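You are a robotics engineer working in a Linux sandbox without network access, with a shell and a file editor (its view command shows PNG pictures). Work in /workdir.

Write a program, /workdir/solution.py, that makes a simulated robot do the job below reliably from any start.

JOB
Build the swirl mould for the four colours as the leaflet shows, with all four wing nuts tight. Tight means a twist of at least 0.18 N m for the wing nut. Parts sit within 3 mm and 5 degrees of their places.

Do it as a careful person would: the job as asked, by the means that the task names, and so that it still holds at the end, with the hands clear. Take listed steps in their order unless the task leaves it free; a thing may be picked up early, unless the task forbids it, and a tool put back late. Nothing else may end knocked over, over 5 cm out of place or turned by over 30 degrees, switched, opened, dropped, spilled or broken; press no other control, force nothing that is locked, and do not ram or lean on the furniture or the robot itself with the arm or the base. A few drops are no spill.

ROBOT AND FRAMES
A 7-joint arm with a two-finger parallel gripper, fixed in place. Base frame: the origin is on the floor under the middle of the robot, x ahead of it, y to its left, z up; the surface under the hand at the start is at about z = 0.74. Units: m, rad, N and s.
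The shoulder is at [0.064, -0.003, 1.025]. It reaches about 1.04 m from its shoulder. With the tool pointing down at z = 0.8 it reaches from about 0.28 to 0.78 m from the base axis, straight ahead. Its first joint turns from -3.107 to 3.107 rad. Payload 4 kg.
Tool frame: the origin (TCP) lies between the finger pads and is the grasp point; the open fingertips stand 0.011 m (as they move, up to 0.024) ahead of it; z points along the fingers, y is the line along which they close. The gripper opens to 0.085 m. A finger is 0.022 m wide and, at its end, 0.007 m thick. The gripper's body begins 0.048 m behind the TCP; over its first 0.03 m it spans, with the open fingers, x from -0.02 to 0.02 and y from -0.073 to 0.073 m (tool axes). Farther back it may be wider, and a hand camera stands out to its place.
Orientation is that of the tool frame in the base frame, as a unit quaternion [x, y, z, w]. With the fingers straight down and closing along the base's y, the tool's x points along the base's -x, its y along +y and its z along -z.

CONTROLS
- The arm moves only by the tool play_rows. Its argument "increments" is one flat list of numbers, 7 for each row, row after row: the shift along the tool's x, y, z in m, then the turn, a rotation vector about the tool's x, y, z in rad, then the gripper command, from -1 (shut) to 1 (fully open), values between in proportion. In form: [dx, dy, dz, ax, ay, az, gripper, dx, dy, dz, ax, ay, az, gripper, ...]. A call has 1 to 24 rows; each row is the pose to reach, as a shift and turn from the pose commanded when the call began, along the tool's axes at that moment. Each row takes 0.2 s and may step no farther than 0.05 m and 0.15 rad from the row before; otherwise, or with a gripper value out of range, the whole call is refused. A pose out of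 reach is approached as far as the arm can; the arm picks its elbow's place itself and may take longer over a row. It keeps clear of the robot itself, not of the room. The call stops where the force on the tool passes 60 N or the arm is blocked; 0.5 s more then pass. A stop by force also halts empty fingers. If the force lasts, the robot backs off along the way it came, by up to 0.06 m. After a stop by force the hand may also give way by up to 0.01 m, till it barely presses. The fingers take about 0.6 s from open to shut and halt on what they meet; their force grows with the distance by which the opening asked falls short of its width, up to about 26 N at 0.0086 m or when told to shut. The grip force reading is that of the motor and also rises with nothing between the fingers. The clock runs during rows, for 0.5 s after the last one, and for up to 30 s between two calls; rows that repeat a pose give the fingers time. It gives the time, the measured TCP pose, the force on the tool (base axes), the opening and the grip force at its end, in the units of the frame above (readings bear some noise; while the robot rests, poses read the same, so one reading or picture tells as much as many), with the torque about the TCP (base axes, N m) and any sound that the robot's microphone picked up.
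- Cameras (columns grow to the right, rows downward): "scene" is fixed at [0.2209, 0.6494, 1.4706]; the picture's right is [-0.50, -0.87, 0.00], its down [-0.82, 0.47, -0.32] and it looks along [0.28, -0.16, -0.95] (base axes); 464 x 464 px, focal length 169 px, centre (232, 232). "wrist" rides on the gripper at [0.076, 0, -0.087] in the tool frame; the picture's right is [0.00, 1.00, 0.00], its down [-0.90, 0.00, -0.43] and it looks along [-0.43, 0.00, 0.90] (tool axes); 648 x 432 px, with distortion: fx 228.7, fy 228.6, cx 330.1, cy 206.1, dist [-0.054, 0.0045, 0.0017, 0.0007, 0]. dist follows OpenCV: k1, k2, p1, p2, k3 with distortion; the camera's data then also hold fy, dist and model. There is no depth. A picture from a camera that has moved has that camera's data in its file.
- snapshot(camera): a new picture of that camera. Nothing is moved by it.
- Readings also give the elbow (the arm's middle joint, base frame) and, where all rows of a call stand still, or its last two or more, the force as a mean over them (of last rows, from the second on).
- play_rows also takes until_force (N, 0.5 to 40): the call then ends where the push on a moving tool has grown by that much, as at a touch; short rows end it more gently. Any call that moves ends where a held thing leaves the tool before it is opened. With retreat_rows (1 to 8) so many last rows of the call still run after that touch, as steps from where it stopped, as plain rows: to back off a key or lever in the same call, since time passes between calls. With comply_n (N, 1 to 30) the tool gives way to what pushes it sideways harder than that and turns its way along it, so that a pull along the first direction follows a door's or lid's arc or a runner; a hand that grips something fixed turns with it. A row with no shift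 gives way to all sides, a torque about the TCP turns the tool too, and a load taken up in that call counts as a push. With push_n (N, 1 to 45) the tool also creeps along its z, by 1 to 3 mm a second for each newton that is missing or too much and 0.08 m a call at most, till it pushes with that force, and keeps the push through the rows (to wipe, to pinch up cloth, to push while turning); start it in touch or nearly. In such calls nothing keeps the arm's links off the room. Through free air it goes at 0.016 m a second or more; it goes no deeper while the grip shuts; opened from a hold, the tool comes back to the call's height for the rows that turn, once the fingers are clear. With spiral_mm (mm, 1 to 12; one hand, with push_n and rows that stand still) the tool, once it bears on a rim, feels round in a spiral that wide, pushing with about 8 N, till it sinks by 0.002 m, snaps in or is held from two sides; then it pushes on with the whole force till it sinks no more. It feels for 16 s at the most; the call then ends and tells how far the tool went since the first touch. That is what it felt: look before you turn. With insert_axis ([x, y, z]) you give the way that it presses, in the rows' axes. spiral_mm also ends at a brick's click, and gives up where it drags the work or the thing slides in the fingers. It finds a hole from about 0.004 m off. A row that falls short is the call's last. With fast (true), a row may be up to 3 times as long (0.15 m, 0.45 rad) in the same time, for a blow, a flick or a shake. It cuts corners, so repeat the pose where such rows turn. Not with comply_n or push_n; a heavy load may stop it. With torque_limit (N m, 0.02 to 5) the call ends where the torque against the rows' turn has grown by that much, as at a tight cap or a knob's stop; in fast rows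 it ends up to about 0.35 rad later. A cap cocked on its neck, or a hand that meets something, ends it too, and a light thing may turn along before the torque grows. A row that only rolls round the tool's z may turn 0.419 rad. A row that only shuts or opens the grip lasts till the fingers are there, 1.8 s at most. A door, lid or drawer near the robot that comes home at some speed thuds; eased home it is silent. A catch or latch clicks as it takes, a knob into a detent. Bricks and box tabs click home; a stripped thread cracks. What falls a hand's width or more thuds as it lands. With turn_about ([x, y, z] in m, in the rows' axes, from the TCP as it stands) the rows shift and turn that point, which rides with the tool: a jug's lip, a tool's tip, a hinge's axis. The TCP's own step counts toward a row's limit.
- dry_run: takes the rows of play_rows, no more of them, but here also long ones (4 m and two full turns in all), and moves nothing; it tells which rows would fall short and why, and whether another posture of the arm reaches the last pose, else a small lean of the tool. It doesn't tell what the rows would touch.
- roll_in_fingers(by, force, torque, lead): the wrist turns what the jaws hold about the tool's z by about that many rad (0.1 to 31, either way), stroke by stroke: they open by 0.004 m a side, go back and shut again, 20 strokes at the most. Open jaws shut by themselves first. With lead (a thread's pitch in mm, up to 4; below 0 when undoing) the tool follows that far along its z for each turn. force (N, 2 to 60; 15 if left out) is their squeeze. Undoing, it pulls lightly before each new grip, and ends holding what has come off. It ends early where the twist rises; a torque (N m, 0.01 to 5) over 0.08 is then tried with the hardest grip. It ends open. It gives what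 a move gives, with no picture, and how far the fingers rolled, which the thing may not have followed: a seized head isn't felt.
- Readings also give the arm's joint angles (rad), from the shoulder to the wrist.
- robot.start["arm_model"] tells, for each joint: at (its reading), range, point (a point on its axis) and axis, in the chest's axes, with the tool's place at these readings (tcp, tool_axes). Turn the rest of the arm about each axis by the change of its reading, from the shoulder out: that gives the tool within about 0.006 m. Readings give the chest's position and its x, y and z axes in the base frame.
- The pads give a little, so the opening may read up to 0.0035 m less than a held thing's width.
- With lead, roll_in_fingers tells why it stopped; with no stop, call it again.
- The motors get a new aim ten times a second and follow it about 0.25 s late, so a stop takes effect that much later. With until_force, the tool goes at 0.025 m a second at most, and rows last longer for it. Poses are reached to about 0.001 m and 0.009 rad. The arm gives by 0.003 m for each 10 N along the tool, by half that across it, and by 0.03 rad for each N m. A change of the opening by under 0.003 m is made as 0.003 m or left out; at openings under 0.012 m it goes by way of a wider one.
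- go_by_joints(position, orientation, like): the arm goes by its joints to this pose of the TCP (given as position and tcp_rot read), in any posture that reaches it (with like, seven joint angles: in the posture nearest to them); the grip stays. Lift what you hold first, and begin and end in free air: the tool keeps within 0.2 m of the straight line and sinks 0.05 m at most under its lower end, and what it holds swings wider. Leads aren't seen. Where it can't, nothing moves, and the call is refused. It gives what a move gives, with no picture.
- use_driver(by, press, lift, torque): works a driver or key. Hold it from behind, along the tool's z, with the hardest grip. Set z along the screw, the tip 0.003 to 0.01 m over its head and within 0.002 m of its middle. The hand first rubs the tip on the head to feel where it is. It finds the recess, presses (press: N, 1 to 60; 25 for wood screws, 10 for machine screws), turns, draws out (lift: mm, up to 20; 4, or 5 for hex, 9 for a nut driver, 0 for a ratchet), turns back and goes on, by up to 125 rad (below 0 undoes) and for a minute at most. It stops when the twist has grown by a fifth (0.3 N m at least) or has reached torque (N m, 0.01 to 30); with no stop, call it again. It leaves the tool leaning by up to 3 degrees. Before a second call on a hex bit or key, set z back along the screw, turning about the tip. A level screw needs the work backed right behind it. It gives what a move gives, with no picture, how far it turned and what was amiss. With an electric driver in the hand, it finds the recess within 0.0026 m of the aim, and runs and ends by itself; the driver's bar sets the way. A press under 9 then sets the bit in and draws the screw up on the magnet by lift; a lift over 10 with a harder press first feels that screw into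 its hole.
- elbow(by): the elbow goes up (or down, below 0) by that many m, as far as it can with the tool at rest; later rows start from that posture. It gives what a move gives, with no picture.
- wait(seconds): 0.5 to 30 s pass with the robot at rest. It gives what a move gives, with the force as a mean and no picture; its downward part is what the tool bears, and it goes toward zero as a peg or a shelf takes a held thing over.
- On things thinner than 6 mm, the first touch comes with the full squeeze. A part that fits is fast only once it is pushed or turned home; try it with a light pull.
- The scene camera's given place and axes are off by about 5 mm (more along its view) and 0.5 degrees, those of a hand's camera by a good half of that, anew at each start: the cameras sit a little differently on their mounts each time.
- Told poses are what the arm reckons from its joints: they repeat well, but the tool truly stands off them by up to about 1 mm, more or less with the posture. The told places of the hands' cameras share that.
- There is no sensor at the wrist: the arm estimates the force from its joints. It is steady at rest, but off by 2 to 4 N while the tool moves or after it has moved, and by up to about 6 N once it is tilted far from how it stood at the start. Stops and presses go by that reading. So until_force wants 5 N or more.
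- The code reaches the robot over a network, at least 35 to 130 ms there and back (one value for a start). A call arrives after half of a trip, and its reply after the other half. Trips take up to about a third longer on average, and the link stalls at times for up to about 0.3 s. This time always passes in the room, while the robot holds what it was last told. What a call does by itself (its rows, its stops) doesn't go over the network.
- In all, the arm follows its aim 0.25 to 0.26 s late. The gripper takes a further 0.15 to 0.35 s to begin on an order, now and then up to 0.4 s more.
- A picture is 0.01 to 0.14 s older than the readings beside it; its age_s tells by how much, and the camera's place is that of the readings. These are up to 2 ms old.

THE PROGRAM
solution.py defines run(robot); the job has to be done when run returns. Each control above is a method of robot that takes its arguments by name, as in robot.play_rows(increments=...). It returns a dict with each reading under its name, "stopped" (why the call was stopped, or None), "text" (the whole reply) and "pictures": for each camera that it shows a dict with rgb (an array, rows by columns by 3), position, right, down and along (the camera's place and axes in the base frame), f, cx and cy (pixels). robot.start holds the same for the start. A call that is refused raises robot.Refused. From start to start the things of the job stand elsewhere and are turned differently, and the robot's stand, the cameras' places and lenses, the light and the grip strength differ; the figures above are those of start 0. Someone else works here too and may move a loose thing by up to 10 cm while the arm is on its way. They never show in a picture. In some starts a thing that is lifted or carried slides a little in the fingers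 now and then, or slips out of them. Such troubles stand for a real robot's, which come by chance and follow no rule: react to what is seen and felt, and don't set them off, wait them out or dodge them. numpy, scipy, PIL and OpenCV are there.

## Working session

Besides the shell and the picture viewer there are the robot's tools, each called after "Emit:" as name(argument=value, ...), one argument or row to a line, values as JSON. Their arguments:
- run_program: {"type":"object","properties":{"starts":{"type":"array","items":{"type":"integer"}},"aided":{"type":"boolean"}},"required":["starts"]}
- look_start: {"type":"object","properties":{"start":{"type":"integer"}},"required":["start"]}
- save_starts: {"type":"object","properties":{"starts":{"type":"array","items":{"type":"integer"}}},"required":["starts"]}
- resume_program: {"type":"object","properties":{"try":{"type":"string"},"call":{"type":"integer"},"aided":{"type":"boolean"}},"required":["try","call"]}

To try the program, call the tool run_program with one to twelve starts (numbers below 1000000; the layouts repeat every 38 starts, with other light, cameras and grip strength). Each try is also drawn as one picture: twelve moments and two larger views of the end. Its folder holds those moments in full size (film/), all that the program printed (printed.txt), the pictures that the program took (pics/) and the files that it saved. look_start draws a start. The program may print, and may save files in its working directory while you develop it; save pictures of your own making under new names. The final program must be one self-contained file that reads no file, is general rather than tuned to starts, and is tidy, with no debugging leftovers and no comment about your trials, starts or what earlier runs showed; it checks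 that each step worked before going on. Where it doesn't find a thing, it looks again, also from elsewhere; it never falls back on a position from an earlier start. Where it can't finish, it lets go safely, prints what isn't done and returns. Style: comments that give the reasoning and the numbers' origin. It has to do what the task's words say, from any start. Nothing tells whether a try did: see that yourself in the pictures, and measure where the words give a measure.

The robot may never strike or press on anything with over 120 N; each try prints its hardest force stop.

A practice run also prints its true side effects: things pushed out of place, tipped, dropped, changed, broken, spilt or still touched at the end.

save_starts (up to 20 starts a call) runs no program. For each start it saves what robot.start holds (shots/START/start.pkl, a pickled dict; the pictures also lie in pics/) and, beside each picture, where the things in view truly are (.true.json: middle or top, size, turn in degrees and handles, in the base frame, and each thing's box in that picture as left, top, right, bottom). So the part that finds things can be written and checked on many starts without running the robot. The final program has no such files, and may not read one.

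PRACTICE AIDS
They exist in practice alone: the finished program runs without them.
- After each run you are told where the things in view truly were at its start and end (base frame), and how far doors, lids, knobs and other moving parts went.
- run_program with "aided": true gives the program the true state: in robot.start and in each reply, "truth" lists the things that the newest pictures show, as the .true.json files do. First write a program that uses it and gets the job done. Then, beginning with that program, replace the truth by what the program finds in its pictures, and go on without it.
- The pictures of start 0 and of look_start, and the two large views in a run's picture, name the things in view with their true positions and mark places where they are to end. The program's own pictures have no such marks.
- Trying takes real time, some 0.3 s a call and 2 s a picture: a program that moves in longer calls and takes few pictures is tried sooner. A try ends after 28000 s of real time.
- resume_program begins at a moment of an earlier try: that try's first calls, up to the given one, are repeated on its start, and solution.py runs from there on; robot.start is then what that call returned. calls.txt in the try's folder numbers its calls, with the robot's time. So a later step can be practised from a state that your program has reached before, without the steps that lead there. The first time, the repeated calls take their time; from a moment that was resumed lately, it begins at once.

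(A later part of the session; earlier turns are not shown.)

```bash
cd /workdir; cat src/40_vision.py; cat src/60_mould.py
```

```text
# ---------------------------------------------------------------------------
# Seeing: pictures from the hand camera, and the fit of a shape's edges to them.
# ---------------------------------------------------------------------------


def sample(image, pixels, how=cv2.INTER_LINEAR):
    """Values of an image at a two-dimensional array of (column, row) pairs."""
    return cv2.remap(image, pixels.astype(np.float32), None, how, borderMode=cv2.BORDER_REPLICATE)


class Picture:
    def __init__(self, data, tool, opening, mount):
        self.rgb = np.asarray(data["rgb"], np.float32)
        self.focal = np.array([data["f"], data.get("fy", data["f"])])
        self.centre = np.array([data["cx"], data["cy"]]) - 0.5  # told from the first pixel's corner
        self.distortion = data.get("dist", np.zeros(5))
        self.tool, self.opening = tool, opening
        self.hand = placed(np.vstack([fingers(opening), BODY]), self.tool)
        self.set_mount(mount)

    def set_mount(self, mount):
        self.place = self.tool @ mount
        self.eye = self.place[:3, 3]

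    def project(self, points):
        """Pixels of points in the base frame. Points behind or far beside the camera land off the picture."""
        local = (points - self.eye) @ self.place[:3, :3]
        x, y = np.moveaxis(np.clip(local[..., :2] / np.maximum(local[..., 2:], 1e-3), -2.2, 2.2), -1, 0)
        k1, k2, p1, p2 = self.distortion[:4]
        square = x * x + y * y
        radial = 1 + square * (k1 + k2 * square)
        bent = np.stack([x * radial + 2 * p1 * x * y + p2 * (square + 2 * x * x),
                         y * radial + 2 * p2 * x * y + p1 * (square + 2 * y * y)], axis=-1)
        return bent * self.focal + self.centre

    def inside(self, pixels, margin=3):
        rows, columns = self.rgb.shape[:2]
        return np.all((pixels > margin) & (pixels < (columns - 1 - margin, rows - 1 - margin)), axis=-1)


def camera_place(data):
    axes = np.c_[data["right"], data["down"], data["along"]]
    return pose(data["position"], Rotation.from_matrix(axes).as_rotvec())


def seen_edges(shape, T, picture, others):
    """Points and tangents, in the shape's frame, of the edges that the picture should show."""
    points, tangents, one, other = shape.edges.transpose(1, 0, 2)
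    sight = unit(carry(inv(T), picture.eye) - points)
    sideways = np.cross(tangents, sight)
    points = points + shape.radii[:, None] * unit(sideways)
    # A face seen at under 3 degrees, or an edge seen end on, gives no line of its own.
    keep = (np.maximum((one * sight).sum(1), (other * sight).sum(1)) > 0.05) | (shape.radii != 0)
    keep &= (np.linalg.norm(sideways, axis=1) > 0.2) & picture.inside(picture.project(carry(T, points)))
    boxes = np.vstack([placed(shape.cores, T), others, NO_BOXES if shape.name == "pads" else picture.hand])
    lifted = points + 1.5 * MM * sight
    keep[keep] = ~hidden(carry(T, lifted[keep]), picture.eye, boxes)
    return points[keep], tangents[keep]


PROFILE_STEP = 0.25  # px


class Trace:
    """One picture's contrast across a shape's edges, and how each edge moves as the shape does."""

    def __init__(self, picture, points, tangents, frame, reach):
        self.pixels = picture.project(points)
        along = unit(picture.project(points + 0.1 * MM * tangents) - self.pixels)
        self.across = along[:, ::-1] * (1, -1)
        moves = picture.project(points + 0.1 * MM * np.eye(3)[:, None]) - self.pixels
        self.pull = (moves * self.across).sum(2).T / (0.1 * MM)
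        self.points = points
        self.rates = self.rates_in(frame)
        self.offsets = np.arange(-reach, reach + 1e-6, PROFILE_STEP)
        taps = np.arange(-reach - 0.5, reach + 0.5 + 1e-6, PROFILE_STEP)
        line = self.pixels[:, None] + taps[:, None] * self.across[:, None]
        profile = sum(sample(picture.rgb, line + k * along[:, None], cv2.INTER_CUBIC) for k in (-1, 0, 1)) / 3
        change = np.linalg.norm(profile[:, 4:] - profile[:, :-4], axis=2)
        # Contrast is taken against the brightness, so that dark parts count too.
        self.contrast = change / (profile[:, 2:-2].mean(2) + 40)
        self.change = change

    def rates_in(self, frame):
        """Pixels that each edge moves for a shift along, or a turn about, the axes of a frame."""
        axes = frame[:3, :3]
        return np.hstack([self.pull @ axes, np.cross(self.points - frame[:3, 3], self.pull) @ axes])

    def peaks(self):
        """Offset of the edge nearest to each sample, in px, and its contrast."""
        rows = np.arange(len(self.change))
        last = len(self.offsets) - 2
        at = np.argmax(self.change * np.exp(-0.5 * (self.offsets / self.offsets[-1]) ** 2), axis=1).clip(1, last)
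        for _ in range(3):
            at = (at + np.argmax(self.change[rows[:, None], at[:, None] + (-1, 0, 1)], axis=1) - 1).clip(1, last)
        before, top, after = self.change[rows[:, None], at[:, None] + (-1, 0, 1)].T
        fine = np.clip(0.5 * (before - after) / np.minimum(before - 2 * top + after, -1e-6), -1, 1)
        return self.offsets[at] + PROFILE_STEP * fine, self.contrast[rows, at] * (top >= np.maximum(before, after))


Fit = namedtuple("Fit", "pose support count")
FAINT = 0.09  # contrast of an edge that is just told from the grain


def settle(lines, change, spread):
    """One step of least squares. Faint edges and those far from the model count little."""
    rates = np.vstack([line.rates for line in lines]) * spread
    offsets, contrast = np.hstack([line.peaks() for line in lines])
    weighted = rates.T * contrast**2 / (contrast**2 + FAINT**2) / (1 + (offsets / (0.3 * lines[0].offsets[-1])) ** 2)
    return change + spread * np.linalg.solve(weighted @ rates + np.eye(len(spread)), weighted @ offsets - change / spread)


def best_change(lines, spread):
    """The change, within the spread, that brings most contrast under the edges: a narrowing random search."""
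    rates = np.vstack([line.rates for line in lines])
    contrast = np.vstack([line.contrast for line in lines])
    some = slice(None, None, len(rates) // 500 + 1)
    rates, merit = rates[some], (contrast / (contrast + 2 * FAINT))[some]
    merit[:, [0, -1]] = 0
    rows, middle = np.arange(len(rates)), merit.shape[1] // 2
    random = np.random.default_rng(0)
    best = np.zeros((1, len(spread)))
    for scale in (1.0, 0.4, 0.15):
        trials = np.vstack([best, random.normal(best[random.integers(len(best), size=1200)], scale)])
        at = np.rint((trials * spread) @ rates.T / PROFILE_STEP + middle).astype(int).clip(0, 2 * middle)
        best = trials[np.argsort(0.002 * (trials**2).sum(1) - merit[rows, at].mean(1))[:12]]
    return best[0] * spread


def fit(shape, T, pictures, others, spread, frame=None, search=6):
    """Lays the shape's edges on the pictures, starting from the pose T.

    spread holds how far T may be off: three shifts and three turns in the given frame, or else
    about the shape's middle. A search over that range, up to `search` px, picks the right lines; least squares
    then settles on them. support is the share of the expected edges that were found in place.
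    """
    spread = np.asarray(spread, float)
    if frame is None:
        frame = pose(carry(T, corners(shape.boxes).mean(0)))
    seen = [(picture, *seen_edges(shape, T, picture, others)) for picture in pictures]
    seen = [entry for entry in seen if len(entry[1]) >= 6]
    if not seen:
        return Fit(T, 0.0, 0)

    def posed(change):
        return frame @ pose(change[:3], change[3:]) @ inv(frame) @ T

    def traces(change, reach):
        now = posed(change)
        return [Trace(picture, carry(now, points), tangents @ now[:3, :3].T, frame, reach)
                for picture, points, tangents in seen]

    change = best_change(traces(np.zeros(6), search), spread) if search else np.zeros(6)
    for reach in (2.5, 1.75, 1.5):
        change = settle(traces(change, reach), change, spread)
    lines = traces(change, 1.5)
    offsets, contrast = np.hstack([line.peaks() for line in lines])
    return Fit(posed(settle(lines, change, spread)), np.mean((np.abs(offsets) < 0.8) & (contrast > FAINT)), len(offsets))


def calibrate(pictures, mount, base):
    """The camera's true place on the hand, from pictures taken with open jaws.

    The finger pads fix where it sits. The base, which lies flat and stays put from one picture to
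    the next, fixes how it is turned. The unknowns are six for the mount and six for the base.
    """
    shape = pads(np.mean([picture.opening for picture in pictures]))

    def traces(change, reach, with_base):
        lines = []
        for picture in pictures:
            picture.set_mount(mount @ pose(change[:3], change[3:6]))
            for target, T in [(shape, picture.tool), (BASE, base @ pose(change[6:9], change[9:]))][:1 + with_base]:
                points, tangents = seen_edges(target, T, picture, NO_BOXES)
                if len(points) > 20:
                    lines.append(Trace(picture, carry(T, points), tangents @ T[:3, :3].T, T, reach))
                    lines[-1].rates = np.hstack([-lines[-1].rates_in(picture.place), (target is BASE) * lines[-1].rates])
        return lines

    change = best_change(traces(np.zeros(12), 22, False), np.array([3 * MM] * 3 + [0] * 9))
    change += best_change(traces(change, 6, True), np.array([0.3 * MM] * 3 + [0.3 * DEG] * 3 + [3 * MM, 3 * MM, 0, 0, 0, 0.5 * DEG]))
    spread = np.array([4 * MM] * 3 + [0.4 * DEG] * 3 + [5 * MM, 5 * MM, 0.5 * MM, 0.03 * DEG, 0.03 * DEG, 1 * DEG])
    for reach in (2.5, 2.5, 1.75, 1.5, 1.5):
        change = settle(traces(change, reach, True), change, spread)
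    return mount @ pose(change[:3], change[3:6])


# ---------------------------------------------------------------------------
# The mould: where each part belongs, in the base's frame.
# ---------------------------------------------------------------------------

RIM = PLATE + WALL_HEIGHT  # the top of walls, ends and dividers
PIN_FOOT = 8


def seat_at(x, y, z, yaw):
    return pose(np.array([x, y, z]) * MM, (0, 0, yaw * DEG))


# The leaflet's steps. The +y side of walls and ends, with the grooves, looks inwards. The outer
# dividers have their tabs at one end and the middle one at the other.
SEATS = {
    WALL: [seat_at(0, -ROW_Y, PLATE, 0), seat_at(0, ROW_Y, PLATE, 180)],
    PIN: [seat_at(0, y, PIN_FOOT, 0) for y in (-ROW_Y, ROW_Y)],
    END: [seat_at(END_X, 0, PLATE, 90), seat_at(-END_X, 0, PLATE, -90)],
    DIVIDER: [seat_at(0, -PITCH, PLATE, 0), seat_at(0, 0, PLATE, 180), seat_at(0, PITCH, PLATE, 0)],
    COMB: [seat_at(0, 0, RIM - 17, 90)],
    BAR: [seat_at(x, 0, RIM, 90) for x in (-STUD_X, STUD_X)],
    NUT: [seat_at(x, y, RIM + 8, 0) for x, y in STUDS],
}
# How far above its seat a part first meets what it has to slide over or into.
ENTRY = {WALL: (STUD_TOP - PLATE) * MM, PIN: (RIM - PIN_FOOT) * MM, END: WALL_HEIGHT * MM, DIVIDER: WALL_HEIGHT * MM,
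         COMB: (PIN_FOOT + 100 - RIM) * MM, BAR: (STUD_TOP - RIM) * MM, NUT: (STUD_TOP - RIM - 8) * MM}
THREAD = 6 * MM  # a nut slides on till it is this far above the bar
HOVER = 7 * MM  # above the entry, while the part is lined up
# The parts that guide another one in, and how far from its middle they do so.
GUIDES = {PIN: (WALL, 0), END: (WALL, 46 * MM), DIVIDER: (END, 108 * MM), COMB: (PIN, ROW_Y * MM)}
SCREW_REACH = 0.689  # a nut is looked at and turned with the tool straight down, which reaches this far


def open_seats(world, shape):
    return [seat for seat in SEATS[shape] if not any(thing.seat is seat for thing in world.built())]


def lined_up(world, shape, seat):
    """A seat in the robot's frame, shifted and turned by the play that its guides have taken up."""
    T = world.base.pose @ seat
    if shape not in GUIDES:
        return T
    kind, half = GUIDES[shape]
    offsets = []
    for side in (-1, 1):
        point = carry(T, (side * half, 0, RIM * MM - seat[2, 3]))
        guide = min(world.built(kind), key=lambda thing: np.linalg.norm(thing.pose[:2, 3] - point[:2]))
        drawn = nearest_like(kind, world.base.pose @ guide.seat, guide.pose)
        offsets.append((carry(guide.pose @ inv(drawn), point) - point) @ T[:3, :3])
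    (x0, y0, _), (x1, y1, _) = offsets
    return T @ shift((x0 + x1) / 2, (y0 + y1) / 2) @ turn_z((y1 - y0) / (2 * half) if half else 0)


def due(world):
    """The kind of part that the leaflet asks for next, or None."""
    return next((shape for shape in SEATS if open_seats(world, shape)), None)


def best_fitting(world, thing, holds, seat):
    """The cheapest move of a part into a seat, or None.

    A divider that is held from its side may be let go just short of home. And it may have to go in the
    wrong way round, so that it can be taken out again from above.
    """
    shape, obstacles = thing.shape, world.obstacles(thing)
    ways = {NUT: [(THREAD, range(0, 180, 20))], DIVIDER: itertools.product((0, 8 * MM, 16 * MM), ([0], [180]))}.get(shape, [(0, [0])])
    for short, spins in sorted(ways, key=lambda way: way[1][0]):
        goals = [world.base.pose @ seat @ pose(short * UP, spin * DEG * UP) for spin in spins]
        if spins[0] == 0 or thing.pose[2, 2] < 0.9:
            move = best_move(shape, holds, goals, ENTRY[shape] + HOVER - short, obstacles)
            if move:
                return move._replace(cost=move.cost + short / 0.01 + spins[0] / 60)
    return None


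def pairing(world, shape):
    """Loose parts matched with open seats so that the last one too can be put in; the easiest pair first."""
    things, seats = world.loose(shape), open_seats(world, shape)
    costs = np.full((len(things), len(seats)), 99.0)
    for i, thing in enumerate(things):
        holds = holds_for(shape, thing.pose, world.obstacles(thing))
        for j, seat in enumerate(seats):
            move = best_fitting(world, thing, holds, seat)
            costs[i, j] = move.cost if move else costs[i, j]
    return [(things[i], seats[j]) for i, j in sorted(zip(*linear_sum_assignment(costs)), key=lambda pair: costs[pair])]


def lying_on(world, thing):
    """The loose parts that would be lifted along with this one."""
    return world.touched_by(np.vstack([placed(thing.boxes, shift(z=rise)) for rise in spaced(3 * MM, PULL_OUT, 0.01)]), thing)


def lying_on_mould(world):
    return world.touched_by(placed(box((-145, 145), (-66, 66), (PLATE, 130)), world.base.pose), None)


def wrong_way_round(world, shape, seat, T):
    return shape is DIVIDER and T[:3, 0] @ (world.base.pose @ seat)[:3, 0] < 0


def site(path):
    """The room that the base sweeps on a path, and that the finished mould takes at its end."""
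    return np.vstack([placed(BASE.boxes[:1], T) for T in path] + [placed(box((-145, 145), (-66, 66), (0, 120)), path[-1])])


def crowded(world, thing):
    """Whether a small part lies in the mould's way, or so near that its walls would keep the hand from it."""
    def ease(*more):
        holds = holds_for(thing.shape, thing.pose, np.vstack([world.obstacles(thing), *more]))
        return min((hold.grasp.cost + hold.take.cost for hold in holds), default=np.inf)

    room = clearance(thing.boxes, world.keep_out, 0.1)
    return room < (CROWDED if abs(thing.pose[2, 2]) < 0.7 else 0.01) or room < 0.1 and ease(world.keep_out) > ease() + 0.6


def stud_reach(T):
    return np.hypot(*(carry(T, [(x * MM, y * MM, 0) for x, y in STUDS]) - SHOULDER)[:, :2].T).max()


def haul_path(world, movable):
    """Poses of the base for a short slide that brings all studs within reach, past all but the movable things."""
    start = world.base.pose
    # The mould is easy to hold while it is empty, so it is slid then, with room to spare for later nudges.
    if stud_reach(start) <= SCREW_REACH - (0 if world.built(PIN) else 6 * MM):
        return [start]
    boxes = np.vstack([world.boxes(*world.built(), *movable), world.clutter])
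    least = min(4 * MM, clearance(placed(BASE.boxes, start), boxes) - 0.5 * MM)
    along, aside = (world.table[:3, axis] for axis in (0, 1))

    def slid(pull, side, turn):
        return moved(start @ turn_z(turn), side * aside - pull * along)

    def free(T):
        plate = placed(BASE.boxes, T)
        return clearance(plate, boxes, 0.01) > least and world.ground(corners(plate[:1]), 0.001) == TABLE

    options = itertools.product(np.arange(0, 0.25, 0.01), np.arange(-20, 21) * 4 * MM, np.arange(-30, 31) * 2 * DEG)
    for pull, side, turn in sorted(options, key=lambda option: np.hypot(np.hypot(*option[:2]), 0.1 * option[2])):
        goal = slid(pull, side, turn)
        if stud_reach(goal) < SCREW_REACH - 0.018 and free(goal):  # the mould lags behind the hand by up to 12 mm
            for via in (slid(share * pull, side, turn) for share in (1, 0.5, 0)):
                path = rows_along([start, via, goal], 0.01)
                if all(free(T) for T in path):
                    return path
    raise Trouble("there is no room to bring the mould within reach")
```

```bash
cd /workdir; cat src/45_find.py
```

```text
# ---------------------------------------------------------------------------
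# Finding: colour tells roughly where a thing is, then its edges tell exactly.
# ---------------------------------------------------------------------------

# Colours count against the table's wood, which takes out the light and the camera's cast.
# Each is log(R/G) and log(G/B), how far the two may be off, and the range of log(G).
TINTS = {
    "wood": (0.0, 0.0, 0.16, -1.0, 0.4),
    "slate": (-0.33, -0.48, 0.09, -0.9, -0.08),
    "paper": (-0.17, -0.28, 0.11, -0.05, 1.0),
    "grey": (-0.22, -0.37, 0.09, -0.15, 0.3),
    "white": (-0.19, -0.32, 0.11, 0.15, 1.0),
    "steel": (-0.19, -0.32, 0.11, -0.35, 1.0),
    "neutral": (-0.19, -0.32, 0.2, -9, 9),
    "black": (-0.19, -0.32, 0.13, -1.6, -0.45),
    "pink": (0.42, -0.55, 0.3, -1.6, 0.4),
    "teal": (-1.4, -0.36, 0.75, -1.6, 0.5),
    "brass": (0.08, 0.75, 0.55, -1.2, 0.8),
}
COLOURED = ("pink", "teal", "brass")  # these show on shaded sides as well; the others on lit tops only
LAYER = 6 * MM


def colours(picture):
    light = np.log(cv2.GaussianBlur(picture.rgb, (0, 0), 0.6) + 4)
    return np.dstack([light[..., 0] - light[..., 1], light[..., 1] - light[..., 2], light[..., 1]])


def wood_colour(pictures):
    """The wood is by far the largest warm-coloured thing in view."""
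    pixels = np.vstack([colours(picture)[::3, ::3].reshape(-1, 3) for picture in pictures])
    return np.median(pixels[np.all((pixels[:, :2] > (0.08, 0.15)) & (pixels[:, :2] < (0.6, 0.75)), axis=1)], axis=0)


def likeness(colour, tint):
    """How much each pixel looks like a tint, from 0 to 1. "bare" is wood or board, and "edge" is any contrast.

    "rim of" a tint is where that tint ends.
    """
    if tint.startswith("rim of "):
        return cv2.blur(cv2.morphologyEx(likeness(colour, tint.split()[-1]), cv2.MORPH_GRADIENT, None), (3, 3))
    if tint == "something":
        return 1 - likeness(colour, "bare")
    if tint == "bare":
        return np.maximum(likeness(colour, "wood"), likeness(colour, "slate"))
    if tint == "edge":
        light = np.exp(colour[..., 2])
        slope = np.hypot(*np.gradient(light)) / (light + 0.25)
        return slope / (slope + 0.06)
    red, yellow, width, darkest, brightest = TINTS[tint]
    off = np.hypot(colour[..., 0] - red, colour[..., 1] - yellow) / width
    lit = np.minimum(colour[..., 2] - darkest, brightest - colour[..., 2]) / 0.15 + 0.5
    return np.clip(lit, 0, 1) / (1 + off**6)


def probes(shape, T):
    """What a shape should show from above, as (tint, points): its colour, its upper edges, and the ground beside it."""
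    points, normals = shape.faces.transpose(1, 0, 2)
    inner = carry(T, points[normals @ T[2, :3] > (-0.5 if shape.tint in COLOURED else 0.5)])
    points, _, one, other = (shape.edges[shape.radii == 0] @ T[:3, :3].T).transpose(1, 0, 2)
    points, out = points + T[:3, 3], (one + other) * (1, 1, 0)
    upper = points[np.maximum(one[:, 2], other[:, 2]) > 0.5]
    outer = (points + max(4, shape.step * 0.7) * MM * unit(out))[np.linalg.norm(out, axis=1) > 0.3]
    outer = outer[(apart(outer, placed(shape.boxes, T)) > 2 * MM) & (outer[:, 2] > inner[:, 2].min() - 10 * MM)]
    ground = "wood" if shape.tint == "slate" else "bare"
    random = np.random.default_rng(0)
    return [(tint, random.permutation(points)[:70]) for tint, points in ((shape.tint, inner), ("edge", upper), (ground, outer))]


def outline_map(picture, boxes):
    """For each pixel, the height of the highest of the boxes that it may show, or 0."""
    tops = np.zeros(picture.rgb.shape[:2], np.float32)
    for ends in sorted(corners(boxes).reshape(-1, 8, 3), key=lambda ends: ends[:, 2].max()):
        outline = cv2.convexHull(np.rint(picture.project((ends[:, None] + ends) / 2)).astype(np.int32).reshape(-1, 2))
        cv2.fillConvexPoly(tops, outline, ends[:, 2].max())
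        cv2.polylines(tops, [outline], True, ends[:, 2].max(), 3)
    return tops


class Survey:
    """Pictures of one area from several sides, less what known things account for in them."""

    def __init__(self, pictures, wood, area, half, cell):
        self.pictures, self.area, self.half, self.cell = pictures, at_height(area, 0), np.array(half), cell
        self.colours = [(colours(picture) - own).astype(np.float32)
                        for picture, own in zip(pictures, np.broadcast_to(wood, (len(pictures), 3)))]
        # A pixel that is accounted for tells only about places above the thing that it shows.
        self.tops = [np.pad(outline_map(picture, picture.hand[:-3])[2:-2, 2:-2] * 2, 2, constant_values=2) for picture in pictures]
        self.open = [np.float32(tops == 0) for tops in self.tops]
        self.images = {}
        grid = np.stack(np.meshgrid(*(np.arange(-h, h, cell) for h in half), [0], indexing="ij"), -1)[:, :, 0]
        self.floor = carry(self.area, grid)

    def cover(self, boxes, tint=None):
        """Accounts for the pixels where these boxes are; given their tint, only for those that show it, as things may lie on them."""
        self.images = {}
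        for picture, colour, mask, tops in zip(self.pictures, self.colours, self.open, self.tops):
            own = outline_map(picture, boxes)
            shown = (own > 0) * (likeness(colour, tint) if tint else 1)
            mask *= 1 - shown
            np.maximum(tops, own * (shown > 0.1), out=tops)

    def confine(self):
        """Leaves out what is grey beyond the area: floor and walls have the colours of steel and of the mould."""
        rim = np.vstack([self.floor[0], self.floor[:, -1], self.floor[-1, ::-1], self.floor[::-1, 0]]) + TABLE * UP
        for picture, colour, mask, tops in zip(self.pictures, self.colours, self.open, self.tops):
            beyond = cv2.fillPoly(np.ones_like(mask), [np.rint(picture.project(rim)).astype(np.int32)], 0)
            mask *= 1 - beyond * likeness(colour, "neutral")
            np.maximum(tops, beyond * 2, out=tops)
        return self

    def vote(self, tint, pixels, heights):
        """In what share of the pictures points at these pixels and heights show a tint. Unseen ones count as undecided."""
        if tint not in self.images:
            self.images[tint] = [np.dstack([likeness(colour, tint) * mask, mask, tops])
                                 for colour, mask, tops in zip(self.colours, self.open, self.tops)]
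        shown, seen = 0.1, 0.3
        for votes, mask, tops in (cv2.split(sample(*entry)) for entry in zip(self.images[tint], pixels)):
            shown, seen = shown + votes, seen + np.maximum(mask, tops < heights)
        return shown / seen

    def share(self, tint, points):
        return self.vote(tint, (picture.project(points[None]) for picture in self.pictures), points[:, 2])[0]

    def layer(self, tint, height):
        """The share all over the area at one height. The projection is smooth, so every fourth cell is enough for it."""
        coarse = cv2.resize(self.floor, None, fx=0.25, fy=0.25) + height * UP
        pixels = (cv2.resize(np.float32(picture.project(coarse)), self.floor.shape[1::-1]) for picture in self.pictures)
        return self.vote(tint, pixels, float(height))

    def score(self, shape, T):
        return np.mean([self.share(tint, points).mean() for tint, points in probes(shape, T)])

    def search(self, shape, lying, count):
        """The best places for a shape that lies so, over all shifts and turns on the table: (score, pose) pairs."""
        sets = probes(shape, lying)
        points = np.vstack([points for _, points in sets])
        weights = np.hstack([np.full(len(points), 1 / len(points) / len(sets), np.float32) for _, points in sets])
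        keys = [(tint, round(z / LAYER)) for tint, points in sets for z in points[:, 2]]
        layers = sorted(set(keys))
        layer = np.array([layers.index(key) for key in keys])
        centre = points[np.argmin(np.linalg.norm(sets[0][1] - sets[0][1].mean(0), axis=1))] * (1, 1, 0)
        size = np.linalg.norm((points - centre)[:, :2], axis=1).max()
        rim = int(size / self.cell) + 2
        volume = np.pad([self.layer(tint, points[layer == i, 2].mean()) for i, (tint, _) in enumerate(layers)],
                        ((0, 0), (rim, rim), (rim, rim)))
        stride = max(1, round(shape.step * 0.6 * MM / self.cell))
        cells = np.argwhere(volume[np.unique(layer[:len(sets[0][1])])].max(0)[::stride, ::stride] > 0.4) * stride
        yaws = np.linspace(0, 2 * np.pi, max(24, int(6 * size / stride / self.cell)), endpoint=False)
        scores = np.zeros((len(cells), len(yaws)))
        for i, yaw in enumerate(yaws):
            steps = np.rint(carry(turn_z(yaw), points - centre)[:, :2] / self.cell).astype(int)
            offsets = (layer * volume.shape[1] + steps[:, 0]) * volume.shape[2] + steps[:, 1]
            scores[:, i] = volume.take((cells @ (volume.shape[2], 1))[:, None] + offsets) @ weights
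        found = []
        while len(found) < count and scores.max(initial=0) > 0.05:
            best, i = np.unravel_index(scores.argmax(), scores.shape)
            spot = self.area @ shift(*((cells[best] - rim) * self.cell - self.half))
            found.append((scores[best, i], spot @ turn_z(yaws[i]) @ pose(-centre) @ lying))
            scores[np.linalg.norm(cells - cells[best], axis=1) * self.cell < 0.02] = 0
        return found

    def without(self, boxes, tint):
        rest = copy.copy(self)
        rest.open, rest.tops = copy.deepcopy((self.open, self.tops))
        rest.cover(boxes, tint)
        return rest

    def hunt(self, shape, cue, others):
        """Likely poses of a shape at any tilt and height, the best first.

        Many random poses each climb towards where all pictures show the shape's colour and edges. The laggards drop out.
        """
        size, origin = np.array([self.cell, self.cell, 3 * MM]), np.r_[-self.half, TABLE]
        tint, edge = (np.pad(np.dstack([self.layer(tint, z) for z in np.arange(TABLE, TABLE + 0.18, size[2])]), 1)
                      for tint in (shape.tint, cue))
        # What a part hides seems to have its colour, but the part can't be inside something else.
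        cells = np.argwhere(tint > 0.4)
        tint[tuple(cells[apart(carry(self.area, origin + (cells - 1) * size), others) < 0].T)] = 0
        edge *= ndimage.maximum_filter(tint, 3)
        cells = np.argwhere((tint > 0.6) & (edge > 0.3))
        if not len(cells):
            return []
        random, centre = np.random.default_rng(0), middle(shape, np.eye(4))
        rims, _, one, other = random.permutation(shape.edges)[:60].transpose(1, 0, 2)
        points = np.vstack([rims, random.permutation(shape.faces[:, 0])[:20], (rims + 8 * MM * unit(one + other))[:20]]) - centre
        length = np.linalg.norm(points, axis=1).max()

        def merit(places, turns):
            """The colour has to fill the shape, and to end where it does."""
            cloud = np.float32(turns.as_matrix() / size[:, None]) @ np.float32(points.T) + np.float32((places - origin) / size + 1.5)[..., None]
            at = np.ravel_multi_index(tuple(cloud.astype(int).transpose(1, 0, 2)), tint.shape, mode="clip")
            return tint.take(at[:, :-20]).mean(1) - 0.4 * tint.take(at[:, -20:]).mean(1) + 2 * edge.take(at[:, :60]).mean(1)

        turns = Rotation.random(40000, random)
        places = origin + (random.choice(cells, len(turns)) - 1) * size - turns.apply(random.choice(points[:60], len(turns)))
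        scores = merit(places, turns)
        for scale, climbers in zip(np.geomspace(1, 0.15, 16), np.geomspace(800, 40, 16).astype(int)):
            best = leaders(scores, np.rint(places / (2 * length)), climbers).repeat(10000 // climbers)
            # Each try varies only some of the six freedoms, since a long thing is far better fixed in some than in others.
            change = random.normal(0, scale, (len(best), 6)) * random.random((len(best), 6)) ** 3
            change[::len(best) // climbers] = 0
            places, turns = places[best] + turns[best].apply(change[:, :3]) * 0.4 * length, turns[best] * Rotation.from_rotvec(change[:, 3:])
            scores = merit(places, turns).reshape(climbers, -1)
            best = scores.argmax(1) + np.arange(climbers) * scores.shape[1]
            places, turns, scores = places[best], turns[best], scores.max(1)
        return [self.area @ pose(places[i], turns[i].as_rotvec()) @ pose(-centre) for i in np.argsort(-scores)]


def leaders(scores, groups, count):
    """Indices of the best scores. Each counts for less the more there are ahead of it in its group, so that no place takes all."""
    order = np.argsort(-scores)[:20 * count]
    ahead = Counter()
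    handicap = []
    for group in map(tuple, groups[order]):
        handicap.append(ahead[group] / count)
        ahead[group] += 1
    return order[np.argsort(handicap - scores[order])[:count]]


def lowest(shape, T):
    return carry(T, shape.edges[:, 0])[:, 2].min()


def resting(shape, T, height=TABLE):
    """T raised or lowered till the shape's lowest point is at this height."""
    return moved(T, (height - lowest(shape, T)) * UP)


def middle(shape, T):
    return carry(T, (corners(shape.boxes).min(0) + corners(shape.boxes).max(0)) / 2)


def about_middle(shape, T, turn):
    """T turned about the shape's middle by a rotation vector in the outer frame."""
    return pose(middle(shape, T), turn) @ pose(-middle(shape, T)) @ T


def farthest(shape, A, B):
    """How far a shape's corners lie apart at most between two poses."""
    points = corners(shape.boxes)
    return np.linalg.norm(carry(A, points) - carry(B, points), axis=1).max()


def settled(shape, T):
    """Most things lie flat on the table or on a board, and bars on their rails."""
    axis = T[:3, np.argmax(np.abs(T[2, :3]))]
    for option in (about_middle(shape, T, np.cross(axis * np.sign(axis[2]), UP)), T):
        level = np.clip(round((lowest(shape, option) - TABLE) / (BOARD_TOP * MM)), 0, 2 if shape is BAR else 1)
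        option = resting(shape, option, TABLE + level * BOARD_TOP * MM)
        if farthest(shape, T, option) < 3.5 * MM and gap(T, option)[1] < 6 * DEG:
            return option
    return T


def spread(side, up, tilt, turn):
    """How far a pose may be off, from mm and degrees."""
    return np.array([side * MM, side * MM, up * MM, tilt * DEG, tilt * DEG, turn * DEG])


def lying(shape, *turns):
    """Poses of a shape, turned about its length by so many degrees, halfway between table and board."""
    return [resting(shape, turn_x(turn * DEG), TABLE + BOARD_TOP * MM / 2) for turn in turns]


# How many there are of each thing, how they may lie, and how far off their colour may put them.
# Large things come first, as they hide small ones.
Kind = namedtuple("Kind", "count poses spread")
KINDS = {
    LEAFLET: Kind(1, [shift(z=TABLE + 3 * MM) @ turn_x(55 * DEG)], spread(8, 1, 0.5, 2)),
    BASE: Kind(1, [shift(z=TABLE)], spread(4, 0.3, 0.05, 1.5)),
    WALL: Kind(2, lying(WALL, 0, 90, -90), spread(4, 4, 1, 1.5)),
    DIVIDER: Kind(3, lying(DIVIDER, 0, 90, -90), spread(4, 4, 1, 1.5)),
    END: Kind(2, lying(END, 0, 90, -90), spread(4, 4, 1.5, 4)),
    PIN: Kind(2, lying(PIN, 0, 90), spread(3, 4, 2, 3)),
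    COMB: Kind(1, lying(COMB, 0, 90, 180), spread(4, 4, 2, 3)),
    BAR: Kind(2, [shift(z=TABLE + 0.016)] + lying(BAR, 0), spread(4, 4, 1.5, 3)),
    NUT: Kind(4, lying(NUT, 0, 90, 118), spread(3, 4, 8, 10)),
}
BOARDS = Kind(2, [shift(z=TABLE)], spread(5, 0.3, 0.05, 2))
FALLEN = spread(4, 4, 5, 4)
Sighting = namedtuple("Sighting", "merit pose")
# Colour score plus edge support. Real things come to 1.0 or more, mostly to 1.3; chance matches to 0.95 or less.
CONVINCING, CLEAR = 0.98, 1.25


def sighting(survey, shape, T, others, play):
    """A fit near T and its merit. A few edges match anywhere, and nothing lies inside the table or another thing."""
    one = fit(shape, T, survey.pictures, others, play)
    buried = np.mean(apart(carry(one.pose, shape.edges[:, 0]), others) < -2 * MM)
    if shape in SEATS and (lowest(shape, one.pose) < TABLE - 5 * MM or buried > 0.25 and shape is not PIN):
        return Sighting(0, one.pose)
    return Sighting(one.support * min(1, one.count / 100) + survey.score(shape, one.pose), one.pose)


def turned_over(shape, T):
    """The other three ways that a shape's body can fill the same place."""
    centre = shape.boxes[0, 3] if shape is DIVIDER else middle(shape, np.eye(4))
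    return [T @ pose(centre, np.pi * axis) @ pose(-centre) for axis in np.eye(3)]


def right_way_round(shape, T, pictures, others):
    """Only their grooves tell the two sides of a wall or an end apart. Grooves out of sight count as undecided."""
    def shown(T):
        one = fit(shape.grooves, T, pictures, others, spread(0.3, 0.3, 0.1, 0.1), search=0)
        return (one.support * one.count + 3) / (one.count + 10)

    return max((T, T @ turn_z(np.pi)), key=shown) if shape.grooves else T


def find(survey, shape, kind, others, hints=()):
    """Poses of up to kind.count things of one shape, the clearest first. Hints are places where one was seen before."""
    def new(T):
        return all(clearance(placed(shape.boxes, T), placed(shape.boxes, old)) > (-MM if shape is not DIVIDER else -2.5 * MM)
                   and np.linalg.norm(middle(shape, T) - middle(shape, old)) > 5 * MM for old in found)

    def best_with(poses, play):
        sightings.extend(sighting(survey, shape, T, others, play) for T in poses)
        return max((seen for seen in sightings if new(seen.pose)), key=lambda seen: seen.merit, default=Sighting(0, None))

    def variants(seen):
        return [seen.pose, *turned_over(shape, seen.pose)] if seen.merit else []

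    guesses = [guess for T in kind.poses for guess in survey.search(shape, T, 6 * kind.count)]
    guesses = [T for _, T in sorted(guesses, key=lambda guess: -guess[0])]
    found, sightings, hunted = [], [], set()
    best_with(hints, kind.spread)
    # One thing gives rise to many guesses, so they are tried a few at a time, and weeded after each find.
    for _ in range(kind.count + 1):
        best = best_with([about_middle(shape, T, turn * UP) for T in guesses[:4] for turn in (0, np.pi)], kind.spread)
        if shape in SEATS:
            best = best_with(variants(best), FALLEN)
            for cue in ("rim of " + shape.tint, "edge"):
                if best.merit < CLEAR and (cue, len(found)) not in hunted:  # it may have fallen, and lie in any way
                    hunted.add((cue, len(found)))
                    rest = survey.without(np.vstack([NO_BOXES] + [placed(shape.boxes, T) for T in found]), shape.tint)
                    best = best_with(variants(best_with(rest.hunt(shape, cue, others), FALLEN)), FALLEN)
        found += [best.pose] if best.merit > CONVINCING else []
        guesses = [T for T in guesses[4:] if new(T)]
        if len(found) == kind.count:
            break
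    return found
```

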